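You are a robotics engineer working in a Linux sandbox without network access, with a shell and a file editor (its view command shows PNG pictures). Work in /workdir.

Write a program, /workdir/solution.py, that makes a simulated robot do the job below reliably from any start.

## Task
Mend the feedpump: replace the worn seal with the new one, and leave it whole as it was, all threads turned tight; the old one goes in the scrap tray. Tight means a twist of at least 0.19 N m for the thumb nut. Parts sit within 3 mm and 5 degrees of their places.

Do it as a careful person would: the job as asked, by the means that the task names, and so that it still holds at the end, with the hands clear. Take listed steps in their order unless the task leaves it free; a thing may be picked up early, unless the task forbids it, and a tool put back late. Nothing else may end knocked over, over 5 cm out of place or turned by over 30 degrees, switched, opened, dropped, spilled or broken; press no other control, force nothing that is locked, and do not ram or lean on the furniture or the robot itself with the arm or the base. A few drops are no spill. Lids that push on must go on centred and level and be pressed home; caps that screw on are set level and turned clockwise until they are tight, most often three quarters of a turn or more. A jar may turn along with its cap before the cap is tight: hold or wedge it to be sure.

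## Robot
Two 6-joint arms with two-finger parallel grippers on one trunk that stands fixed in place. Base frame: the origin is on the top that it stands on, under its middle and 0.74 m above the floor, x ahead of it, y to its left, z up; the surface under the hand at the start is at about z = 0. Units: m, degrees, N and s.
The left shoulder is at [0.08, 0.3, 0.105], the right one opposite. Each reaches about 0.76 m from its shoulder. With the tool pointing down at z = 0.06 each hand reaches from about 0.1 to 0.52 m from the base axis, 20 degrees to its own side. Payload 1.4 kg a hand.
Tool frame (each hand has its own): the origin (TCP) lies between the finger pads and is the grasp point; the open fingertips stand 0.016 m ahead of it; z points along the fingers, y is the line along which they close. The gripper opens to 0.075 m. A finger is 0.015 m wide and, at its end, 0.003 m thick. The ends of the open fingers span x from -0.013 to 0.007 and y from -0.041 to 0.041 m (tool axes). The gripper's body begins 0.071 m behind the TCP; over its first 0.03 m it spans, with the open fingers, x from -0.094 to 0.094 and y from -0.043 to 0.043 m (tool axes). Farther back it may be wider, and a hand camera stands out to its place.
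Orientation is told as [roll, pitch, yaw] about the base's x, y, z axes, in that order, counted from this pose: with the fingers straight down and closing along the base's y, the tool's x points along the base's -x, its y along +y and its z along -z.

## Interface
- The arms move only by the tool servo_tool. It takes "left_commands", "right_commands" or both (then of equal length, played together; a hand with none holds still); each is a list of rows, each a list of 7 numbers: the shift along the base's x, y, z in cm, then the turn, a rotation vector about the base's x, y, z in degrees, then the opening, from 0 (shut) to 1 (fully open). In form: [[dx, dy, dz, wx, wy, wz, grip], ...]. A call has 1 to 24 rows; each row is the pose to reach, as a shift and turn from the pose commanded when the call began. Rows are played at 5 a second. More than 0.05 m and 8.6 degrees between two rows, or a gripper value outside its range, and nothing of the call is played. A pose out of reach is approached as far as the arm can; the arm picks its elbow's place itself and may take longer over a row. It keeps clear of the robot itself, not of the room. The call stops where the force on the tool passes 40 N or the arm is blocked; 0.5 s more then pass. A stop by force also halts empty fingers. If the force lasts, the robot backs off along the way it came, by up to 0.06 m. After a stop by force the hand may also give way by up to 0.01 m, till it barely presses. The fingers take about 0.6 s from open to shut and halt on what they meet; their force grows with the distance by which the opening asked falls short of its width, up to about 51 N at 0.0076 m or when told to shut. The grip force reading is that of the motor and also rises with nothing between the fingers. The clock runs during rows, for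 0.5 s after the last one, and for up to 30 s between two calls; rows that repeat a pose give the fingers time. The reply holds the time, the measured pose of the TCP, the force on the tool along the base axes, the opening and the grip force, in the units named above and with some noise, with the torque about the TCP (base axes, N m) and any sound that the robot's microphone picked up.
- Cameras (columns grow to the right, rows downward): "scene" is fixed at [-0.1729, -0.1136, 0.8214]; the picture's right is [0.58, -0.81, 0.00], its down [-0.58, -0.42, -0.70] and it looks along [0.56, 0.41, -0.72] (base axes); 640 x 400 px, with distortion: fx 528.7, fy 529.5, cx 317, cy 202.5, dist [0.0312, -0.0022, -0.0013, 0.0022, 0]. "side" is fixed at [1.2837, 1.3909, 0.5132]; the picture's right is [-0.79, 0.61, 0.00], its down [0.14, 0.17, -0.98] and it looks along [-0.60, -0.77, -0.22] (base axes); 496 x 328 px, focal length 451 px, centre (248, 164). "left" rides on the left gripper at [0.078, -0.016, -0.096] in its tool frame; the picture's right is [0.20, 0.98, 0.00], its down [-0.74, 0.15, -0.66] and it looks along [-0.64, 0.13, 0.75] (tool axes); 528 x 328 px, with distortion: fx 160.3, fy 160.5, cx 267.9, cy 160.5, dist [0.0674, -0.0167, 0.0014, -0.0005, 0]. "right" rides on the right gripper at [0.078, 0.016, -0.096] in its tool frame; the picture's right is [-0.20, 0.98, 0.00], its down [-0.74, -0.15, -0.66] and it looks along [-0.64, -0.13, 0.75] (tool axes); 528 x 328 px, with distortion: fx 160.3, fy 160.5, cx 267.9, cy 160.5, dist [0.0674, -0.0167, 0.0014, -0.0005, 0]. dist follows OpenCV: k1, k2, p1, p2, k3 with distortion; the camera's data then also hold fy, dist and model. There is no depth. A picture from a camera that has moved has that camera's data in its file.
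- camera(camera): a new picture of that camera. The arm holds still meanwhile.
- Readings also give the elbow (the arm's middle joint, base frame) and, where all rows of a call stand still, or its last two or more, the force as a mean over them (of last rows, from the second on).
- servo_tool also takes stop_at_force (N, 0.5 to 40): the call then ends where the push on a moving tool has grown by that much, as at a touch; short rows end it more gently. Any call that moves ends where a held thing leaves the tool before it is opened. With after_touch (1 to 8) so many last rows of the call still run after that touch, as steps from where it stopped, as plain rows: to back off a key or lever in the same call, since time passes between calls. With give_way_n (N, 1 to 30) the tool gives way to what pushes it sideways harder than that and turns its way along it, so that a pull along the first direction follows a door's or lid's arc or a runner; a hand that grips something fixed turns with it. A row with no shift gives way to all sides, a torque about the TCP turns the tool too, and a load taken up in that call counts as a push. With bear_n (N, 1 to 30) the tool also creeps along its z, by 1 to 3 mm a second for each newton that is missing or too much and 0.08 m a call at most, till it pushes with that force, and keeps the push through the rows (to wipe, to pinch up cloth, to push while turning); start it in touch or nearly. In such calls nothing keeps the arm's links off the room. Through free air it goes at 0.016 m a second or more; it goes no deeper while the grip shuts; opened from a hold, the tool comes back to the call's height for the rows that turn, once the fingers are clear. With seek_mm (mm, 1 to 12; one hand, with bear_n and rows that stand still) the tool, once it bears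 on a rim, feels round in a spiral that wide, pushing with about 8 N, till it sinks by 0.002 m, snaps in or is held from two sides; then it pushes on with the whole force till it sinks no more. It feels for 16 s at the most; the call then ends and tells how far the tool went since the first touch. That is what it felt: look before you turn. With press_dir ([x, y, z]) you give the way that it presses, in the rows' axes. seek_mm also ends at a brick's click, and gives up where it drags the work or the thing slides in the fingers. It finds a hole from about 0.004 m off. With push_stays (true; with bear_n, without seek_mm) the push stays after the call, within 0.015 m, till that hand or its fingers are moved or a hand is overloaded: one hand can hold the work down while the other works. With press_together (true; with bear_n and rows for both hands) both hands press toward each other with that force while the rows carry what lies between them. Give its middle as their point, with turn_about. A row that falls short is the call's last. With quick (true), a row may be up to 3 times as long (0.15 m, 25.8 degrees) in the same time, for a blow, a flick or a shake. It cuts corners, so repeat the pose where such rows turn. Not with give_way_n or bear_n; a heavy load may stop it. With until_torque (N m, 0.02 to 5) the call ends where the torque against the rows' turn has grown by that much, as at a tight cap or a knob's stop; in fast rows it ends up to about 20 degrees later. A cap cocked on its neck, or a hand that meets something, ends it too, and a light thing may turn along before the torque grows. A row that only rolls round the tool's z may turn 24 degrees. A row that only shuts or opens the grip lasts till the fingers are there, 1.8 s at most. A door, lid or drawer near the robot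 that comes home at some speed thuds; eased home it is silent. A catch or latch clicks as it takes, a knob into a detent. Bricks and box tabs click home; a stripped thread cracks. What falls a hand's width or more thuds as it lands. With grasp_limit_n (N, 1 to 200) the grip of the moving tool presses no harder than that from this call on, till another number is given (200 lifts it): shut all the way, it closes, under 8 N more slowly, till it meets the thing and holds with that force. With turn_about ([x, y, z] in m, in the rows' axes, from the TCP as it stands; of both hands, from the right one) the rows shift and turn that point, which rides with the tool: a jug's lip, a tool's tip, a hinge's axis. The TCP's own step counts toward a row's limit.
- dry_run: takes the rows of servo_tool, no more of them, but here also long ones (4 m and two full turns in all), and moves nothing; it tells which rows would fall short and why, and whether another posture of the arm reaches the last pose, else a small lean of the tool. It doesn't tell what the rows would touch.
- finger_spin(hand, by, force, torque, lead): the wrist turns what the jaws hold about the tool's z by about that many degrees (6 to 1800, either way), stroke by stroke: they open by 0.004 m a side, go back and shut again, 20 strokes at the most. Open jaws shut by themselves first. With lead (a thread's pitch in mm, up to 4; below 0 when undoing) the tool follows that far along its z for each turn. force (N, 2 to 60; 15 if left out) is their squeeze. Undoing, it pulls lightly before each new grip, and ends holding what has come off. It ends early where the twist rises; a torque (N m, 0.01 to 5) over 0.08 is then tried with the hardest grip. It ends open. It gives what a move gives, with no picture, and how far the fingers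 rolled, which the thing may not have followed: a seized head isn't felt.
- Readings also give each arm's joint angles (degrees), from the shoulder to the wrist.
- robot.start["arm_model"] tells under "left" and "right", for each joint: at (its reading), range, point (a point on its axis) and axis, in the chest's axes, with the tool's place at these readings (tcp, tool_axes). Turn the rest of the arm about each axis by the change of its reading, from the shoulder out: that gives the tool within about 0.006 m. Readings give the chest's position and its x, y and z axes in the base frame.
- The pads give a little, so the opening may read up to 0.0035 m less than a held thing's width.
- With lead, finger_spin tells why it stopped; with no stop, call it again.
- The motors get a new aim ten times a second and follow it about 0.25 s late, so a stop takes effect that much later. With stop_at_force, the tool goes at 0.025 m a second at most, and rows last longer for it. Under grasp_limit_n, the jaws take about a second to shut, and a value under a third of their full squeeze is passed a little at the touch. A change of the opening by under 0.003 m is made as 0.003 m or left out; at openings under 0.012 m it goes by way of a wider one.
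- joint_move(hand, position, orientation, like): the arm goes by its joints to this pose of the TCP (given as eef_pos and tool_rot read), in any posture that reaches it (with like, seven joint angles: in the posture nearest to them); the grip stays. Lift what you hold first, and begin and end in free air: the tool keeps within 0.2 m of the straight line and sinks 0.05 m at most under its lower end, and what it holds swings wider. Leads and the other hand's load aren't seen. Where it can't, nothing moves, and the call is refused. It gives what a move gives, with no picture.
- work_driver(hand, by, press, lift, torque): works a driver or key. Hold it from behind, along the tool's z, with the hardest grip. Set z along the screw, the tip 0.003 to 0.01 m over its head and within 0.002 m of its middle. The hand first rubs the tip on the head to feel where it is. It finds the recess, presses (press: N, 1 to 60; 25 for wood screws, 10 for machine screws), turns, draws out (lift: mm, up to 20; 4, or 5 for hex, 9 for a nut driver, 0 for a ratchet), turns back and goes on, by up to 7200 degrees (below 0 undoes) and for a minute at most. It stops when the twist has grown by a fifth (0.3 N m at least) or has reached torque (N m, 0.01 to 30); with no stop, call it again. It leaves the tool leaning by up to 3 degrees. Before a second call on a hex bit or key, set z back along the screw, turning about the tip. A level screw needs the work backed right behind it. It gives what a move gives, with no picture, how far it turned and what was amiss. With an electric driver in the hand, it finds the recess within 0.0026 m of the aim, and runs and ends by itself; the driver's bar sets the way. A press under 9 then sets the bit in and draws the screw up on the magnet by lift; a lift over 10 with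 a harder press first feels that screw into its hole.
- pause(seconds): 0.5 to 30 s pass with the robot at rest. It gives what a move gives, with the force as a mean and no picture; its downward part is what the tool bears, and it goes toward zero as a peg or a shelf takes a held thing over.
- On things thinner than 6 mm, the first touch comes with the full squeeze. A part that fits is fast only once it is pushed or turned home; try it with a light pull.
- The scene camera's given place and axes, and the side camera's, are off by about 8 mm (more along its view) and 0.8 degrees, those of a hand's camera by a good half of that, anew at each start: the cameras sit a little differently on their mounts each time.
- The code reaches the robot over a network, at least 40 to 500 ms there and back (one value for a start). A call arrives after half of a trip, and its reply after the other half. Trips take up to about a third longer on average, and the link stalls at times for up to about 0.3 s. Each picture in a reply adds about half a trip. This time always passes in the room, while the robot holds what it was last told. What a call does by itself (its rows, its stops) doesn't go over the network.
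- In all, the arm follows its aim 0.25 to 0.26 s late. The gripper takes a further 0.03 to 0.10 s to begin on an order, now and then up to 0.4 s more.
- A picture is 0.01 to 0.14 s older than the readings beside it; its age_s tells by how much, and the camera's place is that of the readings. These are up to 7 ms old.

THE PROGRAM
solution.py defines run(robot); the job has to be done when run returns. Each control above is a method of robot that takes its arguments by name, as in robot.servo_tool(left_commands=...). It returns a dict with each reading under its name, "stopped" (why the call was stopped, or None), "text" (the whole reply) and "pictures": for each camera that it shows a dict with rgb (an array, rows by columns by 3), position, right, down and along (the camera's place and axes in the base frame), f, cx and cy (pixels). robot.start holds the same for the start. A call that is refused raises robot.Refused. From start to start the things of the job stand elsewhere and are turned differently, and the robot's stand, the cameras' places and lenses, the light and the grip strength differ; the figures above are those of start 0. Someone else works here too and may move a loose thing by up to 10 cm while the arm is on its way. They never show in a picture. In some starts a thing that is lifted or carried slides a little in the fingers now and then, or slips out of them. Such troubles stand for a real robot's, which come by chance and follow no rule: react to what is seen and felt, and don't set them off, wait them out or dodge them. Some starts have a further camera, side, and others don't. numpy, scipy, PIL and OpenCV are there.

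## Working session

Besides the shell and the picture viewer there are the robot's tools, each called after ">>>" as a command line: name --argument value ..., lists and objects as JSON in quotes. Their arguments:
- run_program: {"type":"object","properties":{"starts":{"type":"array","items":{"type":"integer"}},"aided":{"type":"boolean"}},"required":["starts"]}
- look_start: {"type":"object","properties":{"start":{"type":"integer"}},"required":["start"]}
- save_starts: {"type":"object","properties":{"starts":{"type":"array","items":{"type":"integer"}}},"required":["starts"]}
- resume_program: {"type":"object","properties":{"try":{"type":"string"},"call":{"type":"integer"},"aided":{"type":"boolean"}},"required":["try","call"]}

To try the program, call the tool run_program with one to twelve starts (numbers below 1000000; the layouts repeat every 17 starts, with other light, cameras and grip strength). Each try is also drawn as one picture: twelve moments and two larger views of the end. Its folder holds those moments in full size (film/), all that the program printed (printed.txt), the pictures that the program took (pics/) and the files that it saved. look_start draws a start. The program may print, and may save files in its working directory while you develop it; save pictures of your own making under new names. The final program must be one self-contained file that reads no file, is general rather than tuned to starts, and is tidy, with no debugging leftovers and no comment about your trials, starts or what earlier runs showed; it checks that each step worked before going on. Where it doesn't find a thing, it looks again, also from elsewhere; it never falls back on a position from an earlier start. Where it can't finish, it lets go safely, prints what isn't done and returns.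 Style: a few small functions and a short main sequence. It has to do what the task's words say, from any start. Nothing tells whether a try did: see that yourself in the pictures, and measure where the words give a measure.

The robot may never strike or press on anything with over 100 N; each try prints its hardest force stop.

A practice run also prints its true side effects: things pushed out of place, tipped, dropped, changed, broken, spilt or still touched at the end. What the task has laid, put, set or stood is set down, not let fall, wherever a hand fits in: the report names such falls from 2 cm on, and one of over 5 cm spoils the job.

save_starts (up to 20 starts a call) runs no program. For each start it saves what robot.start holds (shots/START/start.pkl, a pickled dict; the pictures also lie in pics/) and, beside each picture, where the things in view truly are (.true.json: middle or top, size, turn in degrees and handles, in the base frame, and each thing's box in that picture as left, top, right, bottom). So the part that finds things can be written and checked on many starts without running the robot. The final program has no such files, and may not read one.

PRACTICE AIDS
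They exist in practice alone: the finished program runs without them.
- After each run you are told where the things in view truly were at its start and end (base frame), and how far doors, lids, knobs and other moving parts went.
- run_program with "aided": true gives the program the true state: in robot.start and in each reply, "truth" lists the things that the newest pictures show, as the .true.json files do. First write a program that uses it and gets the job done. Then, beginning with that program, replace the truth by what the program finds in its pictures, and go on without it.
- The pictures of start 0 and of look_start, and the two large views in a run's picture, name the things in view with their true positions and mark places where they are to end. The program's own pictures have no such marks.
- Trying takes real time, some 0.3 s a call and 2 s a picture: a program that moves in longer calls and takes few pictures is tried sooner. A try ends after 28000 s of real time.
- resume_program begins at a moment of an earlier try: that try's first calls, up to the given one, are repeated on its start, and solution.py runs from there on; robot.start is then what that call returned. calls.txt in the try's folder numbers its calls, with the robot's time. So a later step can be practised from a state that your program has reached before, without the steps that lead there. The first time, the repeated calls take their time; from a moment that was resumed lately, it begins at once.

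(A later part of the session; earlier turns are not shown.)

```bash
cd /workdir; ls; cat build.sh; wc -l p*.py solution.py; cat dev.json
```

```text
build.sh
dev.json
mont.py
old
p1_shapes.py
p2_view.py
p3_things.py
p4_arm.py
p5_job.py
p9_dev.py
pics
runs
shots
solution.py
start0
tmp
cat p1_shapes.py p2_view.py p3_things.py p4_arm.py p5_job.py > solution.py
[ "$1" = final ] || cat p9_dev.py >> solution.py
python3 -c "import ast;ast.parse(open('solution.py').read())"
   153 p1_shapes.py
   181 p2_view.py
    89 p3_things.py
   223 p4_arm.py
   793 p5_job.py
   137 p9_dev.py
  1558 solution.py
  3134 total
{}
```

```bash
cd /workdir; cat p1_shapes.py p2_view.py
```

```text
"""Replaces the feed pump's worn seal with the new one, with one arm guided by its hand camera.

Lengths are in mm, angles in degrees, poses are 4 x 4 matrices.
"""
from functools import cache, lru_cache, partial
from itertools import product

import cv2
import numpy as np
from scipy.optimize import differential_evolution, least_squares
from scipy.spatial import ConvexHull
from scipy.spatial.transform import Rotation

# ---------------------------------------------------------------- geometry

X, Y, Z = np.eye(3)
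inv, norm = np.linalg.inv, np.linalg.norm


def pose(shift=(0, 0, 0), turn=(0, 0, 0)):
    """A pose from a shift and a rotation vector."""
    T = np.eye(4)
    T[:3, :3] = cv2.Rodrigues(np.radians(np.asarray(turn, float)))[0]
    T[:3, 3] = shift
    return T


def carry(T, points):
    return np.asarray(points, float) @ T[:3, :3].T + T[:3, 3]


def unit(v):
    return v / np.maximum(norm(v, axis=-1, keepdims=True), 1e-9)


def difference(A, B):
    """The shift and turn, in base axes, that take pose B to pose A."""
    return np.r_[A[:3, 3] - B[:3, 3], Rotation.from_matrix(A[:3, :3] @ B[:3, :3].T).as_rotvec(degrees=True)]


def moved(T, step):
    """Pose T after such a shift and turn."""
    return pose(T[:3, 3] + step[:3], step[3:]) @ pose(-T[:3, 3]) @ T


def raised(T, by):
    return pose(Z * by) @ T


def apart(A, B):
    """The level distance between two poses."""
    return norm((A - B)[:2, 3])


def freedom(mm=0, deg=0, pivot=(0, 0, 0)):
    """The ways in which a pose is uncertain: one twist (shift, turn) per column."""
    shifts, turns = np.eye(3) * mm, np.eye(3) * deg
    twists = np.block([[shifts, 0 * shifts], [np.cross(pivot, np.radians(turns)), turns]]).T
    return twists[:, twists.any(axis=0)]


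def segment(a, b, pitch=2.0):
    """Points along a straight edge, each with the edge's direction."""
    a, b = np.asarray(a, float), np.asarray(b, float)
    n = max(1, round(norm(b - a) / pitch))
    return np.c_[a + np.outer((np.arange(n) + 0.5) / n, b - a), np.tile(unit(b - a), (n, 1))]


def circle(radius, centre, n=None):
    """Points round a level circle, each with the circle's direction."""
    a = np.linspace(0, 2 * np.pi, n or int(np.clip(5 * radius, 16, 56)), endpoint=False)
    spokes = np.c_[np.cos(a), np.sin(a), 0 * a]
    return np.c_[centre + radius * spokes, np.cross(Z, spokes)]


def carry_edges(T, edges):
    return np.c_[carry(T, edges[:, :3]), edges[:, 3:] @ T[:3, :3].T]


# ---------------------------------------------------------------- shapes

class Solid:
    """A convex body, with the edges that a camera can see on it."""

    def __init__(self, corners, lines=(), colour=None):
        self.corners, self.lines, self.colour = np.asarray(corners, float), np.reshape(lines, (-1, 6)), colour
        hull = ConvexHull(self.corners)
        self.planes = np.unique(hull.equations.round(6), axis=0)
        pairs = {tuple(sorted(pair)) for a, b, c in hull.simplices for pair in ((a, b), (b, c), (c, a))}
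        wire = np.vstack([self.corners] + [segment(*self.corners[[a, b]], 3)[:, :3] for a, b in sorted(pairs)])
        self.wire = wire[np.unique(np.floor(wire / 3), axis=0, return_index=True)[1]]

    def edges(self, eye):
        return self.lines

    def surface(self, rng, n=600):
        middle = self.corners.mean(axis=0)
        rays = rng.standard_normal((n, 3)) * np.ptp(self.corners, axis=0)
        depth = -(self.planes[:, :3] @ middle + self.planes[:, 3])
        return middle + rays / (rays @ self.planes[:, :3].T / depth).max(axis=1)[:, None]

    def gap(self, points):
        return (self.planes[:, :3] @ points.T + self.planes[:, 3:]).max(axis=0).min()

    def hides(self, points, eye, skin=0.3):
        normals, offsets = self.planes[:, :3].T, self.planes[:, 3] + skin
        start, end = points @ normals + offsets, eye @ normals + offsets
        crossing = start / np.where(start == end, 1e-9, start - end)
        enter = np.where(start > 0, np.where(end > 0, 2, crossing), 0).max(axis=1)
        leave = np.where((start <= 0) & (end > 0), crossing, 1).min(axis=1)
        return enter < leave


class Box(Solid):
    """An upright box with half sizes a and b, from height z0 to z1, perhaps with marks on it."""

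    def __init__(self, a, b, z0, z1, marks=(), colour=None):
        c = [(x, y, z) for x in (-a, a) for y in (-b, b) for z in (z0, z1)]
        lines = [segment(c[i], c[i + k]) for i in range(8) for k in (1, 2, 4) if not i & k]
        super().__init__(c, np.vstack([*lines, *marks]), colour)


class Round(Solid):
    """An upright cylinder from height z0 to z1, perhaps with marks on it."""

    def __init__(self, radius, z0, z1, marks=(), colour=None):
        self.radius, self.ends = radius, (z0, z1)
        corners = np.vstack([circle(radius, Z * z, 20)[:, :3] for z in self.ends])
        super().__init__(corners, np.vstack([*(circle(radius, Z * z) for z in self.ends), *marks]), colour)

    def edges(self, eye):
        graze = np.arccos(min(1, self.radius / max(np.hypot(*eye[:2]), 1e-9)))
        sides = [segment(*[(self.radius * np.cos(a), self.radius * np.sin(a), z) for z in self.ends], 1.5)
                 for a in np.arctan2(eye[1], eye[0]) + np.array([graze, -graze])]
        return np.vstack([self.lines] + sides)


class Placed(Solid):
    """A copy of a solid at pose T."""

    def __init__(self, solid, T):
        super().__init__(carry(T, solid.corners))
        self.solid, self.at = solid, T

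    def edges(self, eye):
        return carry_edges(self.at, self.solid.edges(carry(inv(self.at), eye)))


def gap_between(solids, T, others, U):
    """The free space between solids at pose T and others at pose U; below 0 where they overlap."""
    mine, theirs = (np.vstack([solid.wire for solid in group]) for group in (solids, others))
    mine, theirs = carry(inv(U) @ T, mine), carry(inv(T) @ U, theirs)
    return min(*(solid.gap(mine) for solid in others), *(solid.gap(theirs) for solid in solids))


# ---------------------------------------------------------------- pictures

class View:
    """One picture with its lens. `eye` is the camera's pose, `screens` are (solids, pose) that may hide things."""

    def __init__(self, picture):
        self.rgb = np.asarray(picture["rgb"], np.float32)
        self.size = np.array(self.rgb.shape[1::-1])
        self.f = np.array([picture["f"], picture.get("fy", picture["f"])])
        self.centre = np.array([picture["cx"], picture["cy"]])
        self.dist = np.array(picture.get("dist", np.zeros(5)), float)
        self.eye, self.screens, self.shaded = pose(1000 * np.array(picture["position"])), [], False
        self.eye[:3, :3] = Rotation.from_matrix(np.array([picture[k] for k in ("right", "down", "along")]).T).as_matrix()

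    def project(self, points):
        """The pixels of points in the base frame; those out of view land far outside."""
        points = carry(inv(self.eye), points)
        x, y = (points[..., i] / np.maximum(points[..., 2], 1e-3) for i in (0, 1))
        k1, k2, p1, p2, k3 = self.dist
        r2 = np.minimum(x * x + y * y, 3.5)
        gain = 1 + r2 * (k1 + r2 * (k2 + r2 * k3))
        u, v = x * gain + 2 * p1 * x * y + p2 * (r2 + 2 * x * x), y * gain + 2 * p2 * x * y + p1 * (r2 + 2 * y * y)
        return np.clip(np.stack([u, v], -1) * self.f + self.centre, -9999, 9999)

    def patches(self, solid, near):
        """Places on the bench where a patch of the solid's colour puts it, the likeliest by size and nearness first."""
        _, _, stats, middles = cv2.connectedComponentsWithStats((self.maps(0)[1][solid.colour] > 0.5).astype(np.uint8))
        lens = np.array([[self.f[0], 0, self.centre[0]], [0, self.f[1], self.centre[1]], [0, 0, 1]])
        rays = np.c_[cv2.undistortPoints(middles[:, None], lens, self.dist)[:, 0], np.ones(len(middles))] @ self.eye[:3, :3].T
        depths = (solid.corners[:, 2].mean() - self.eye[2, 3]) / np.minimum(rays[:, 2], -0.01)
        spots = (self.eye[:3, 3] + rays * depths[:, None]) * (1, 1, 0)
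        sizes = stats[:, cv2.CC_STAT_AREA] * (depths / self.f[0]) ** 2 / np.ptp(solid.corners[:, :2], axis=0).prod()
        odd = np.abs(np.log(sizes)) + norm(spots - near[:3, 3], axis=1) / 200
        return [pose(spots[k]) for k in np.argsort(odd) if k and stats[k, cv2.CC_STAT_AREA] > 3 and norm(spots[k]) < 900]

    def look_up(self, image, pixels, *layer):
        u, v = (np.clip(pixels[..., i] + 0.5, 0, self.size[i] - 1).astype(int) for i in (0, 1))
        return image[(*layer, v, u)]

    @lru_cache(maxsize=8)
    def maps(self, blur):
        """The picture's edge maps and colour maps, blurred by so many pixels."""
        if not blur:
            return edge_maps(self.rgb), colour_maps(self.rgb)
        lines, colours = self.maps(0)
        return np.array([cv2.GaussianBlur(m, (0, 0), blur) for m in lines]), {k: cv2.GaussianBlur(m, (0, 0), blur) for k, m in colours.items()}

    def unhidden(self, points, solids, T):
        """Those points, on solids at pose T, that the picture shows."""
        pixels = self.project(carry(T, points[:, :3]))
        points = points[((pixels > 3) & (pixels < self.size - 4)).all(axis=1)]
        for others, U in [(solids, T)] + [screen for screen in self.screens if screen[0] is not solids]:
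            to_theirs, eye = inv(U) @ T, carry(inv(U), self.eye[:3, 3])
            for solid in others:
                if solid.gap(eye[None]) > 0:
                    points = points[~solid.hides(carry(to_theirs, points[:, :3]), eye)]
        return points

    def edges(self, solids, T):
        eye = carry(inv(T), self.eye[:3, 3])
        return self.unhidden(np.vstack([solid.edges(eye) for solid in solids]), solids, T)

    def paint(self, solids, T):
        """The colour of each coloured solid in view, with points on its visible faces. Dark holes do not show in the shade."""
        rng = np.random.default_rng(0)
        painted = [solid for solid in solids if solid.colour and not (self.shaded and solid.colour == "dark")]
        paint = [(solid.colour, self.unhidden(solid.surface(rng), solids, T)[:80]) for solid in painted]
        return [(colour, points) for colour, points in paint if len(points) > 3]

    def tint(self, solids, T):
        """How well the picture's colours suit solids at pose T, from 0 to 1."""
        shares = [self.look_up(self.maps(0)[1][colour], self.project(carry(T, points))).mean() for colour, points in self.paint(solids, T)]
        return min(1, 2.5 * max(shares, default=1))

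    def flow(self, points, T, ways):
        """The pixels of points at pose T, and how they move with each of the ways."""
        moves = ways[:3].T[:, None] + np.cross(np.radians(ways[3:].T)[:, None], points)
        pixels = self.project(carry(T, points))
        return pixels, ((self.project(carry(T, points + 0.01 * moves)) - pixels) / 0.01).transpose(1, 2, 0)

    def normals(self, edges, T):
        along = self.project(carry(T, edges[:, :3] + 0.01 * edges[:, 3:])) - self.project(carry(T, edges[:, :3]))
        return unit(along)[:, ::-1] * (1, -1)

    def match(self, pixels, normals, reach):
        """For each edge point, the offset to the likeliest edge in the picture and how clear that edge is."""
        offsets = np.arange(-2.5 * reach - 0.5, 2.5 * reach + 0.6, 0.5)
        spots, along = pixels[:, None] + normals[:, None] * offsets[:, None], normals[:, ::-1] * (1, -1)
        step = sum(side * cv2.remap(self.rgb, (spots + (0.6 * side * normals + t * along)[:, None]).astype(np.float32), None,
                                    cv2.INTER_CUBIC, borderMode=cv2.BORDER_REPLICATE) for side in (-1, 1) for t in (-1, 0, 1))
        contrast = norm(step, axis=-1) / 3 ** 1.5
        left, middle, right = contrast[:, :-2], contrast[:, 1:-1], contrast[:, 2:]
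        clear = np.where((middle >= left) & (middle > right), middle ** 2 / (middle ** 2 + 36), 0)
        best = np.argmax(clear * np.sqrt(middle) * np.exp(-0.5 * (offsets[1:-1] / reach) ** 2), axis=1)
        a, b, c, clear = (m[np.arange(len(best)), best] for m in (left, middle, right, clear))
        return offsets[1:-1][best] + np.clip(0.25 * (a - c) / np.minimum(a - 2 * b + c, -1e-6), -0.25, 0.25), clear


def colour_maps(rgb):
    """How much each pixel looks like each of the colours of the job, from 0 to 1."""
    logs, grey = np.log(cv2.GaussianBlur(rgb, (0, 0), 0.7) + 12), np.clip(rgb.mean(axis=-1), 12, 255)
    warm, lush = logs[..., 0] - logs[..., 2], logs[..., 1] - logs[..., 0]
    warm, lush = warm - np.median(warm), lush - np.median(lush)

    def above(value, low, high):
        return np.clip((value - low) / (high - low), 0, 1)

    yellow = above(warm + lush, 0.3, 0.55) * above(lush, -0.42, -0.32)
    return {"green": above(lush, 0.12, 0.35) * above(warm + lush, -0.08, 0.02),
            "red": above(-lush, 0.45, 0.8),
            "tan": above(warm, 0.12, 0.28) * above(-warm, -0.75, -0.6) * above(lush, -0.35, -0.25) * (1 - cv2.dilate(yellow, np.ones((5, 5)))),
            "yellow": yellow,
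            "blue": above(-warm - lush, 0.3, 0.6),
            "dark": above(cv2.medianBlur(grey.astype(np.uint8), 21) / grey, 1.2, 1.7)}


def edge_maps(rgb):
    """How clear an edge is at each pixel, for eight directions of its normal."""
    smooth = cv2.GaussianBlur(rgb, (0, 0), 0.7)
    gx, gy = (cv2.Sobel(smooth, -1, dx, 1 - dx) / 8 for dx in (1, 0))
    maps = np.array([norm(gx * np.cos(a) + gy * np.sin(a), axis=-1) for a in np.arange(8) * np.pi / 8])
    return ((maps - 0.8 * maps.mean(axis=0)) / (maps.max(axis=0) + 8)).astype(np.float32)


def search(view, solids, T, ways, blurs, tries):
    """Samples poses of solids round T, from coarse to fine, for the best match of edges and colours. Also gives its score."""
    rng, n = np.random.default_rng(0), ways.shape[1]
    amount, spread, score = np.zeros(n), np.eye(n), 0.0
    for blur in blurs:
        edges = rng.permutation(view.edges(solids, T))[:200]
        if len(edges) < 20:
            return T, 0.0
        lines, colours = view.maps(blur)
        normals, (pixels, flow) = view.normals(edges, T), view.flow(edges[:, :3], T, ways)
        bins = np.round(np.arctan2(normals[:, 1], normals[:, 0]) * 8 / np.pi).astype(int) % 8
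        paint = [(colours[colour], *view.flow(points, T, ways)) for colour, points in view.paint(solids, T)]
        step = np.zeros(n)
        for _ in range(3):
            steps = np.vstack([step, step + rng.standard_normal((tries, n)) @ spread.T])
            scores = view.look_up(lines, pixels + np.tensordot(steps, flow, (1, 2)), bins).mean(axis=1) * (1 + blur)
            for image, spots, moves in paint:
                scores += 0.5 * view.look_up(image, spots + np.tensordot(steps, moves, (1, 2))).mean(axis=1) / len(paint)
            scores -= 0.004 * ((amount + steps) ** 2).sum(axis=1)
            step, score = steps[np.argmax(scores)], scores.max()
            spread = np.linalg.cholesky(np.cov(steps[np.argsort(-scores)[:max(tries // 40, 12)]].T) + 1e-4 * np.eye(n))
        amount += step
        T = T @ pose(*(ways @ step).reshape(2, 3))
        spread = 1.5 * spread + 0.1 * np.eye(n)
    return T, float(score)


def fit(view, solids, T, ways):
    """Refines the pose T of solids along the given ways. Also gives the share of their edges that it found."""
    amount = np.zeros(ways.shape[1])
    for reach in (2, 1.5, 1, 0.7, 0.7):
        edges = view.edges(solids, T)
        if len(edges) < 20:
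            return T, 0.0
        normals, (pixels, flow) = view.normals(edges, T), view.flow(edges[:, :3], T, ways)
        offset, clear = view.match(pixels, normals, reach)
        J, step = np.einsum("ni,nik->nk", normals, flow), 0 * amount
        for _ in range(5):
            weight = 2 * clear / (1 + ((offset - J @ step) / (0.6 * reach)) ** 2) ** 2
            step = np.linalg.solve(J.T * weight @ J + np.eye(len(step)), J.T @ (weight * offset) - amount)
        amount += step
        T = T @ pose(*(ways @ step).reshape(2, 3))
    return T, float(np.mean(clear * (np.abs(offset - J @ step) < 0.7)))


def follow(view, solids, T, ways):
    """The pose of solids that are known to be near T, and how well they fit there."""
    return fit(view, solids, search(view, solids, T, ways, (1.5, 0.8), 800)[0], ways)


def find(view, solids, starts, ways, most=3):
    """The best fits of solids, as (pose, share), from many rough starting poses."""
    rough = sorted((search(view, solids, T, ways, (3,), 300) for T in starts), key=lambda found: -found[1])
    fine = [fit(view, solids, search(view, solids, T, ways, (3, 1.5, 0.8), 2000)[0], ways) for T, _ in rough[:most]]
    return sorted(fine, key=lambda found: -found[1])
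```

```bash
cd /workdir; cat p3_things.py p4_arm.py
```

```text
# ---------------------------------------------------------------- the things of the job

DOWN = np.diag([-1.0, 1.0, -1.0, 1.0])
FULL_OPENING, FINGERTIP = 75, 16
FINGER_OUTLINE = np.array([[5.5, 23.2, -49.9], [5.4, 7.4, -11.7], [5.2, 4.7, 4.2], [5.2, 2.3, 17], [3.2, 0.2, 16],
                           [-5.9, 0.2, 16], [-16.8, 0, 3.5], [-48.3, 2, -32]])
FINGER_KNEE = [[5.4, 0, -12], [5.4, 7.6, -12], [-31, 0, -12], [-31, 7.6, -12]]
FINGER_PIECES = (FINGER_KNEE + [[5.3, 0, 16.5], [5.3, 2.5, 16.5], [-6, 0, 16.5], [-6, 2.5, 16.5]],
                 FINGER_KNEE + [[7, 0, -70], [7, 32, -70], [-65, 0, -55], [-65, 26, -55]])
GRIPPER_BODY = Box(94, 48, -125, -64)


@cache
def gripper(width):
    """The gripper's solids in the tool's frame, at this opening."""
    return [Solid((piece + Y * width / 2) * (1, side, 1)) for piece in FINGER_PIECES for side in (1, -1)] + [GRIPPER_BODY]


def finger_outline(width):
    """The fingers' edges as the hand camera sees them, on a token body that hides nothing."""
    outlines = [(FINGER_OUTLINE + Y * width / 2) * (1, side, 1) for side in (1, -1)]
    lines = [segment(a, b, 3) for outline in outlines for a, b in zip(outline, outline[1:])]
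    return [Solid([0 * X, 0.1 * X, 0.1 * Y, 0.1 * Z], np.vstack(lines))]


# The pump's frame: x along the line of its studs, y toward its motor, z up from the bench.
STUDS, STUD_TOP, PLUNGER_TOP, BLOCK_TOP, PLATE_TOP, TRAY_FLOOR = (28, -28), 126, 95.3, 62.4, 8.2, 4
PUMP = [Box(84.3, 54.3, 0, PLATE_TOP), Box(47.3, 32.8, PLATE_TOP, 40, colour="green"), Box(43.9, 26, 40, 46),
        Box(38.8, 19.9, 46, BLOCK_TOP, colour="tan"), Placed(Round(16.9, 33, 92.8), pose(Z * 28, -90 * X))]
POSTS = [Solid(Round(radius, z0, z1).corners + X * x) for x, radius, z0, z1 in
         [(0, 11.5, 62, 70), (0, 4.5, 70, PLUNGER_TOP), *((x, 2.5, 62, STUD_TOP) for x in STUDS)]]
BOLTS = [Solid(Round(6, PLATE_TOP, 12.5).corners + (x, y, 0)) for x in (-70, 70) for y in (-40, 40)]
QUARTERS = [pose(turn=Z * turn) for turn in range(0, 360, 90)]
TRAY_RIM = np.vstack([carry_edges(T, segment((54, -47, 25), (54, 47, 25))) for T in QUARTERS])
TRAY = [Solid(Box(54, 54, 0, TRAY_FLOOR).corners, TRAY_RIM, "red")] + [Solid(carry(T, Box(2, 54, 0, 25).corners + 52 * X)) for T in QUARTERS]
HOLE = Round(2.4, -0.4, 0).corners
HEAD = [Box(38.8, 19.8, 0, 40, [circle(3.4, (x, 0, 40)) for x in STUDS]), Solid(Box(6, 34, 24, 36).corners),
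        *(Solid(HOLE + (x, 0, 40), colour="dark") for x in STUDS)]
BAR = [Box(38.8, 12.9, 0, 8.7, [circle(3.4, (x, 0, 8.7)) for x in STUDS])]
NUT = [Round(13.1, 3.8, 12.9, [circle(3, Z * 12.9)]), Round(8.6, 0, 3.8, [circle(3, 0 * Z)]),
       *(Solid(HOLE + Z * z, colour="dark") for z in (12.9, 0.4))]
COLLAR = [Round(11, 0, 9, [circle(5.4, Z * 9)], "blue")]
NEW_SEAL = [Round(10.5, 0, 10, colour="yellow")]
WORN_SEAL = [Round(10.5, 0, 10, [circle(4.5, Z * 10)], "tan")]
LEAFLET = [Solid([(x, y, z) for x in (-210, 210) for y, z in ((0, 0), (134, 265), (193, 0))])]
ROBOT_FOOT = [Box(45, 105, 0, 10), Round(60, 0, 160)]
MAST = [Round(55, 0, 55), Round(35, 55, 400)]
GOOD_FIT, FAINT_FIT = 0.42, 0.27


class Thing:
    """Something on the bench. `turns` are the headings to try when looking for it, `berth` the room to leave round it.

    `tips` holds the tilts at which it can lie, each with the weight to give to a sighting of it so.
    """

    def __init__(self, name, solids, turns=(0,), berth=22, at=None):
        self.name, self.solids, self.turns, self.berth, self.at = name, list(solids), turns, berth, at
        self.last_at, self.may_hang, self.tips, self.middle = None, False, {0: 1}, solids[0].corners.mean(axis=0)
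        self.painted = next((solid for solid in solids if solid.colour), None)
        self.least_fit = FAINT_FIT if self.painted and isinstance(self, Part) else GOOD_FIT

    def tipped(self, angle):
        """Its pose when it is tipped by this angle about its y axis and stands on the origin."""
        T = pose(turn=angle * Y)
        corners = carry(T, np.vstack([solid.corners for solid in self.solids]))
        return pose(-corners.min(axis=0) * Z - carry(T, self.middle) * X) @ T


class Part(Thing):
    """A part that rests at `seat` on the pump, round a post that ends at `post`; screwed tight it sits `thread` lower.

    The fingers take it across its `width`, `hold` along its x from its middle, with one of the `leans`.
    """

    def __init__(self, name, solids, width, seat, post, hold=0, leans=(0, 12, 24, 36), turns=(0,), berth=28, thread=0):
        super().__init__(name, solids, turns, berth)
        self.width, self.seat, self.post, self.hold, self.leans = width, pose(seat), post, hold, leans
        self.round, self.height = isinstance(solids[0], Round), solids[0].corners[:, 2].max()
        self.home, self.envelope, self.misses = raised(self.seat, -thread), Box(45, 36, 0, post + self.height), []
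        self.tips = {0: 1, 90: 0.95, 180: 1.25} if thread else {0: 1, 90: 0.95} if self.round else {0: 1}
        self.seated = [Placed(solid, self.home) for solid in solids]

    def grip(self, lean, turn=0, rise=0):
        """The tool's pose in the part's frame, with the fingers' lowest corner `rise` above the part's foot."""
        T = pose(turn=Z * turn) @ pose(X * self.hold, Z * 180) @ DOWN @ pose(turn=-lean * Y) @ pose(-FINGERTIP * Z)
        return raised(T, rise - carry(T, FINGER_PIECES[0])[:, 2].min())


# ---------------------------------------------------------------- the arm

JOINTS = [0, 1, 3, 4, 5, 6]
SHAKE, MOST_SAG = np.array([0.8, 1.3, -1.3, 1.0, 1.0, 0.9]), 2.0
DROOP, MIDDLE_REACH = 0.0135, 280


class Setback(Exception):
    """Something is not as it should be, and the step has to begin again."""


class Chain:
    """The kinematics of one arm, in the base frame."""

    def __init__(self, start, hand):
        model, chest = start["arm_model"][hand], np.array(start["chest position"])
        self.at, self.range = np.array(model["at"])[JOINTS], np.array(model["range"])[JOINTS]
        self.points, self.axes = 1000 * (np.array(model["point"])[JOINTS] + chest), unit(np.array(model["axis"])[JOINTS])
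        self.tool = pose(1000 * (model["tcp"] + chest))
        self.tool[:3, :3] = Rotation.from_matrix(np.array(model["tool_axes"]).T).as_matrix()
        self.shoulder = self.points[0] * (1, 1, 0)

    def forward(self, angles):
        """The tool's pose, and its shift and turn for a degree of each joint."""
        T, points, axes = np.eye(4), [], []
        for point, axis, angle in zip(self.points, self.axes, angles - self.at):
            points.append(carry(T, point))
            axes.append(T[:3, :3] @ axis)
            joint = pose(point, axis * angle)
            joint[:3, 3] -= joint[:3, :3] @ point
            T = T @ joint
        T = T @ self.tool
        return T, np.c_[np.cross(np.radians(axes), T[:3, 3] - points), axes].T

    def droop(self, tool, offsets):
        """How much lower the tool hangs than at middle reach: a soft shoulder gives the more, the farther the arm reaches."""
        return -DROOP * offsets[1] * (apart(tool, pose(self.shoulder)) - MIDDLE_REACH)

    def bent(self, angles, offsets):
        """The tool's pose when the joints are off their readings by these offsets."""
        tool = self.forward(angles + offsets)[0]
        return raised(tool, -self.droop(tool, offsets))

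    def solve(self, goal):
        """The joint angles for a tool pose; far beyond the joints' range if there are none."""
        angles = np.array([0, 20, 80, 80, 90, 0.0])
        for _ in range(30):
            T, J = self.forward(angles)
            miss = difference(goal, T)
            if np.abs(miss).max() < 0.002:
                return angles
            step = np.linalg.solve(J.T @ J + 1e-4 * np.eye(6), J.T @ miss)
            angles += step * min(1, 30 / np.abs(step).max())
        return np.full(6, 999.0)

    def margin(self, angles):
        """How many degrees the joints have left."""
        return min(np.min(angles - self.range[:, 0]), np.min(self.range[:, 1] - angles))


class Arm:
    """One arm. It takes true poses: `offsets` and `bias` correct its readings, `lead` makes up for its sag."""

    def __init__(self, robot, hand):
        self.robot, self.hand, self.chain = robot, hand, Chain(robot.start, hand)
        self.offsets, self.bias, self.opening = np.zeros(6), np.zeros(6), FULL_OPENING
        self.note(robot.start)
        self.start_afresh()
        self.mount = self.given_mount = inv(self.read) @ View(robot.start["pictures"][hand]).eye

    def note(self, reply):
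        turn = Rotation.from_euler("xyz", reply[self.hand + "_tool_rot"], degrees=True).as_rotvec(degrees=True)
        self.read = pose(1000 * np.array(reply[self.hand + "_eef_pos"]), turn) @ DOWN
        self.angles = self.chain.solve(self.read)
        self.width, self.stopped = 1000 * reply[self.hand + "_width"], reply.get("stopped") or ""

    def start_afresh(self):
        """Takes the pose that the arm reads for the one that it was sent to."""
        self.sent, self.aim, self.lead, self.empty_lead = self.read, self.angles, np.zeros(6), np.zeros(6)

    def pose_at(self, angles):
        return moved(self.chain.bent(angles, self.offsets), self.bias)

    def angles_for(self, tool):
        tool = moved(tool, -self.bias)
        return self.chain.solve(raised(tool, self.chain.droop(tool, self.offsets))) - self.offsets

    @property
    def tool(self):
        return self.pose_at(self.angles)

    def margin(self, tool):
        return self.chain.margin(self.angles_for(tool))

    def above(self, point, height, swing=0):
        """The upright hand over a point, turned by swing from facing away from its shoulder."""
        x, y, _ = point - self.chain.shoulder
        return pose((*point[:2], height), Z * (np.degrees(np.arctan2(y, x)) + swing)) @ DOWN

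    def leaned(self, tool, margin=2):
        """The pose, leaned about the fingertips and away from the shoulder as far as the wrist needs."""
        tip = carry(tool, FINGERTIP * Z)
        axis = np.cross(unit((tip - self.chain.shoulder) * (1, 1, 0)), Z)
        leans = (pose(tip, axis * angle) @ pose(-tip) @ tool for angle in [*range(6), *range(6, 46, 3)])
        return next((T for T in leans if self.margin(T) > margin), tool)

    def play(self, way, openings=None, **options):
        """Runs through a list of joint angles, each with its opening."""
        if min(map(self.chain.margin, way)) < -3:
            raise Setback("a pose is out of reach")
        rows, last, longest = [], self.sent, np.array([45, 8.4]) * (3 if options.get("quick") else 1)
        for angles, opening in zip(way, openings or [self.opening] * len(way)):
            step = difference(self.chain.forward(angles + self.lead)[0], last)
            n = int(max(norm(step.reshape(2, 3), axis=1) / longest)) + 1
            rows += [(moved(last, step * k / n), opening) for k in range(1, n + 1)]
            last = rows[-1][0]
        for first in range(0, len(rows), 24):
            part = rows[first:first + 24]
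            commands = [np.r_[difference(T, self.sent) * (0.1, 0.1, 0.1, 1, 1, 1), opening / FULL_OPENING].tolist() for T, opening in part]
            self.note(self.robot.servo_tool(**{self.hand + "_commands": commands}, **options))
            (self.sent, self.opening), self.aim = part[-1], way[-1]
            if self.stopped:
                self.start_afresh()
                if "until_torque" in options and ("torque" in self.stopped or "left the tool" in self.stopped):
                    return
                raise Setback(self.stopped)

    def line(self, goal, pace):
        start = self.pose_at(self.aim)
        step = difference(goal, start)
        n = int(max(norm(step[:3]) / pace, norm(step[3:]) / 8.2)) + 1
        return [self.angles_for(moved(start, step * k / n)) for k in range(1, n + 1)]

    def move(self, goal, pace=25):
        self.play(self.line(goal, pace))

    def rise(self, by):
        self.move(self.leaned(raised(self.tool, by)), pace=10)

    def back_off(self):
        self.ease(self.leaned(raised(self.tool, 25)), pace=10)
        self.start_afresh()

    def ease(self, goal, pace=12, rests=0):
        """Goes straight to the goal and, after so many rows of rest, works the joints' friction off with a small fading shake."""
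        way = self.line(goal, pace)
        self.play(way[:-1] + way[-1:] * rests + [way[-1] + SHAKE * (1 - k / 10) * (-1) ** k for k in range(11)])

    def settle(self, goal, within=1.0, pace=12):
        """Eases to a goal in free air till the hand is there, learning how the arm sags."""
        for _ in range(4):
            self.ease(goal, pace)
            lead = self.lead + self.aim - self.angles
            if np.abs(lead).max() > (MOST_SAG if self.opening else 2 * MOST_SAG):
                self.lead = self.empty_lead = np.zeros(6)
                raise Setback("something is in the hand's way")
            self.lead = lead
            if norm(difference(goal, self.tool)) < within:
                return

    def rub(self, goal, radius=8):
        """Circles round a goal that lies beyond what the hand touches, so that a hole finds its post."""
        ks = np.arange(24)
        radii = radius * np.minimum(1, np.minimum(0.3 + ks / 8, (24 - ks) / 4))
        self.play([self.angles_for(pose((r * np.cos(0.7 * k), r * np.sin(0.7 * k), 1)) @ goal) for k, r in zip(ks, radii)])
        self.ease(goal)

    def touch_down(self, goal, deepest=15):
        """Lowers the hand past the goal till something bears it. Gives how high above the goal that is."""
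        for depth in range(5, deepest + 1, 5):
            self.ease(raised(goal, -depth), pace=5, rests=2)
            height = (self.tool - goal)[2, 3]
            if height > 2 - depth:
                break
        return height

    def shut(self):
        self.empty_lead = self.lead
        self.play([self.aim] * 2, [0, 0])

    def open(self, opening):
        """Stops pushing, then opens the fingers."""
        self.lead = self.empty_lead if self.opening == 0 else self.lead
        self.play([self.angles] * 3, [self.opening, opening, opening])

    def look(self):
        view = View(self.robot.camera(camera=self.hand)["pictures"][self.hand])
        self.angles = self.chain.solve(view.eye @ inv(self.given_mount))
        return view

    def find_mount(self):
        """Finds where the hand camera truly sits, from the open fingers in its picture."""
        view = self.look()
        view.eye = self.given_mount
        fingers, share = find(view, finger_outline(self.width), [np.eye(4)], freedom(4, 0.3, view.eye[:3, 3]))[0]
        self.mount = inv(fingers) @ self.given_mount
        return share


class Survey:
    """Where the pump stands and how the arm's joints are off, from the sightings of the pump."""

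    def __init__(self, arm, guess):
        self.arm, self.guess, self.sightings, self.values = arm, guess, [], np.r_[arm.offsets, 0, 0, 0]

    def pump(self, values):
        return moved(self.guess, np.r_[values[6:8], 0, 0, 0, values[8]])

    def add(self, tool):
        """Takes the tool's pose in the pump's frame, as just seen. Gives the pump's pose."""
        arm = self.arm
        self.sightings.append((arm.angles, tool))

        def misses(values):
            pump = self.pump(values)
            return np.concatenate([difference(pump @ seen, arm.chain.bent(angles, values[:6])) / (0.8, 0.8, 0.8, 0.2, 0.2, 0.2)
                                   for angles, seen in self.sightings] + [values / (1, 2.5, 2.5, 2.5, 2, 2, 20, 20, 5)])
        self.values = least_squares(misses, self.values, loss="soft_l1", max_nfev=8).x
        arm.offsets = self.values[:6]
        arm.bias = difference(self.pump(self.values) @ tool, arm.chain.bent(arm.angles, arm.offsets))
        return self.pump(self.values)
```

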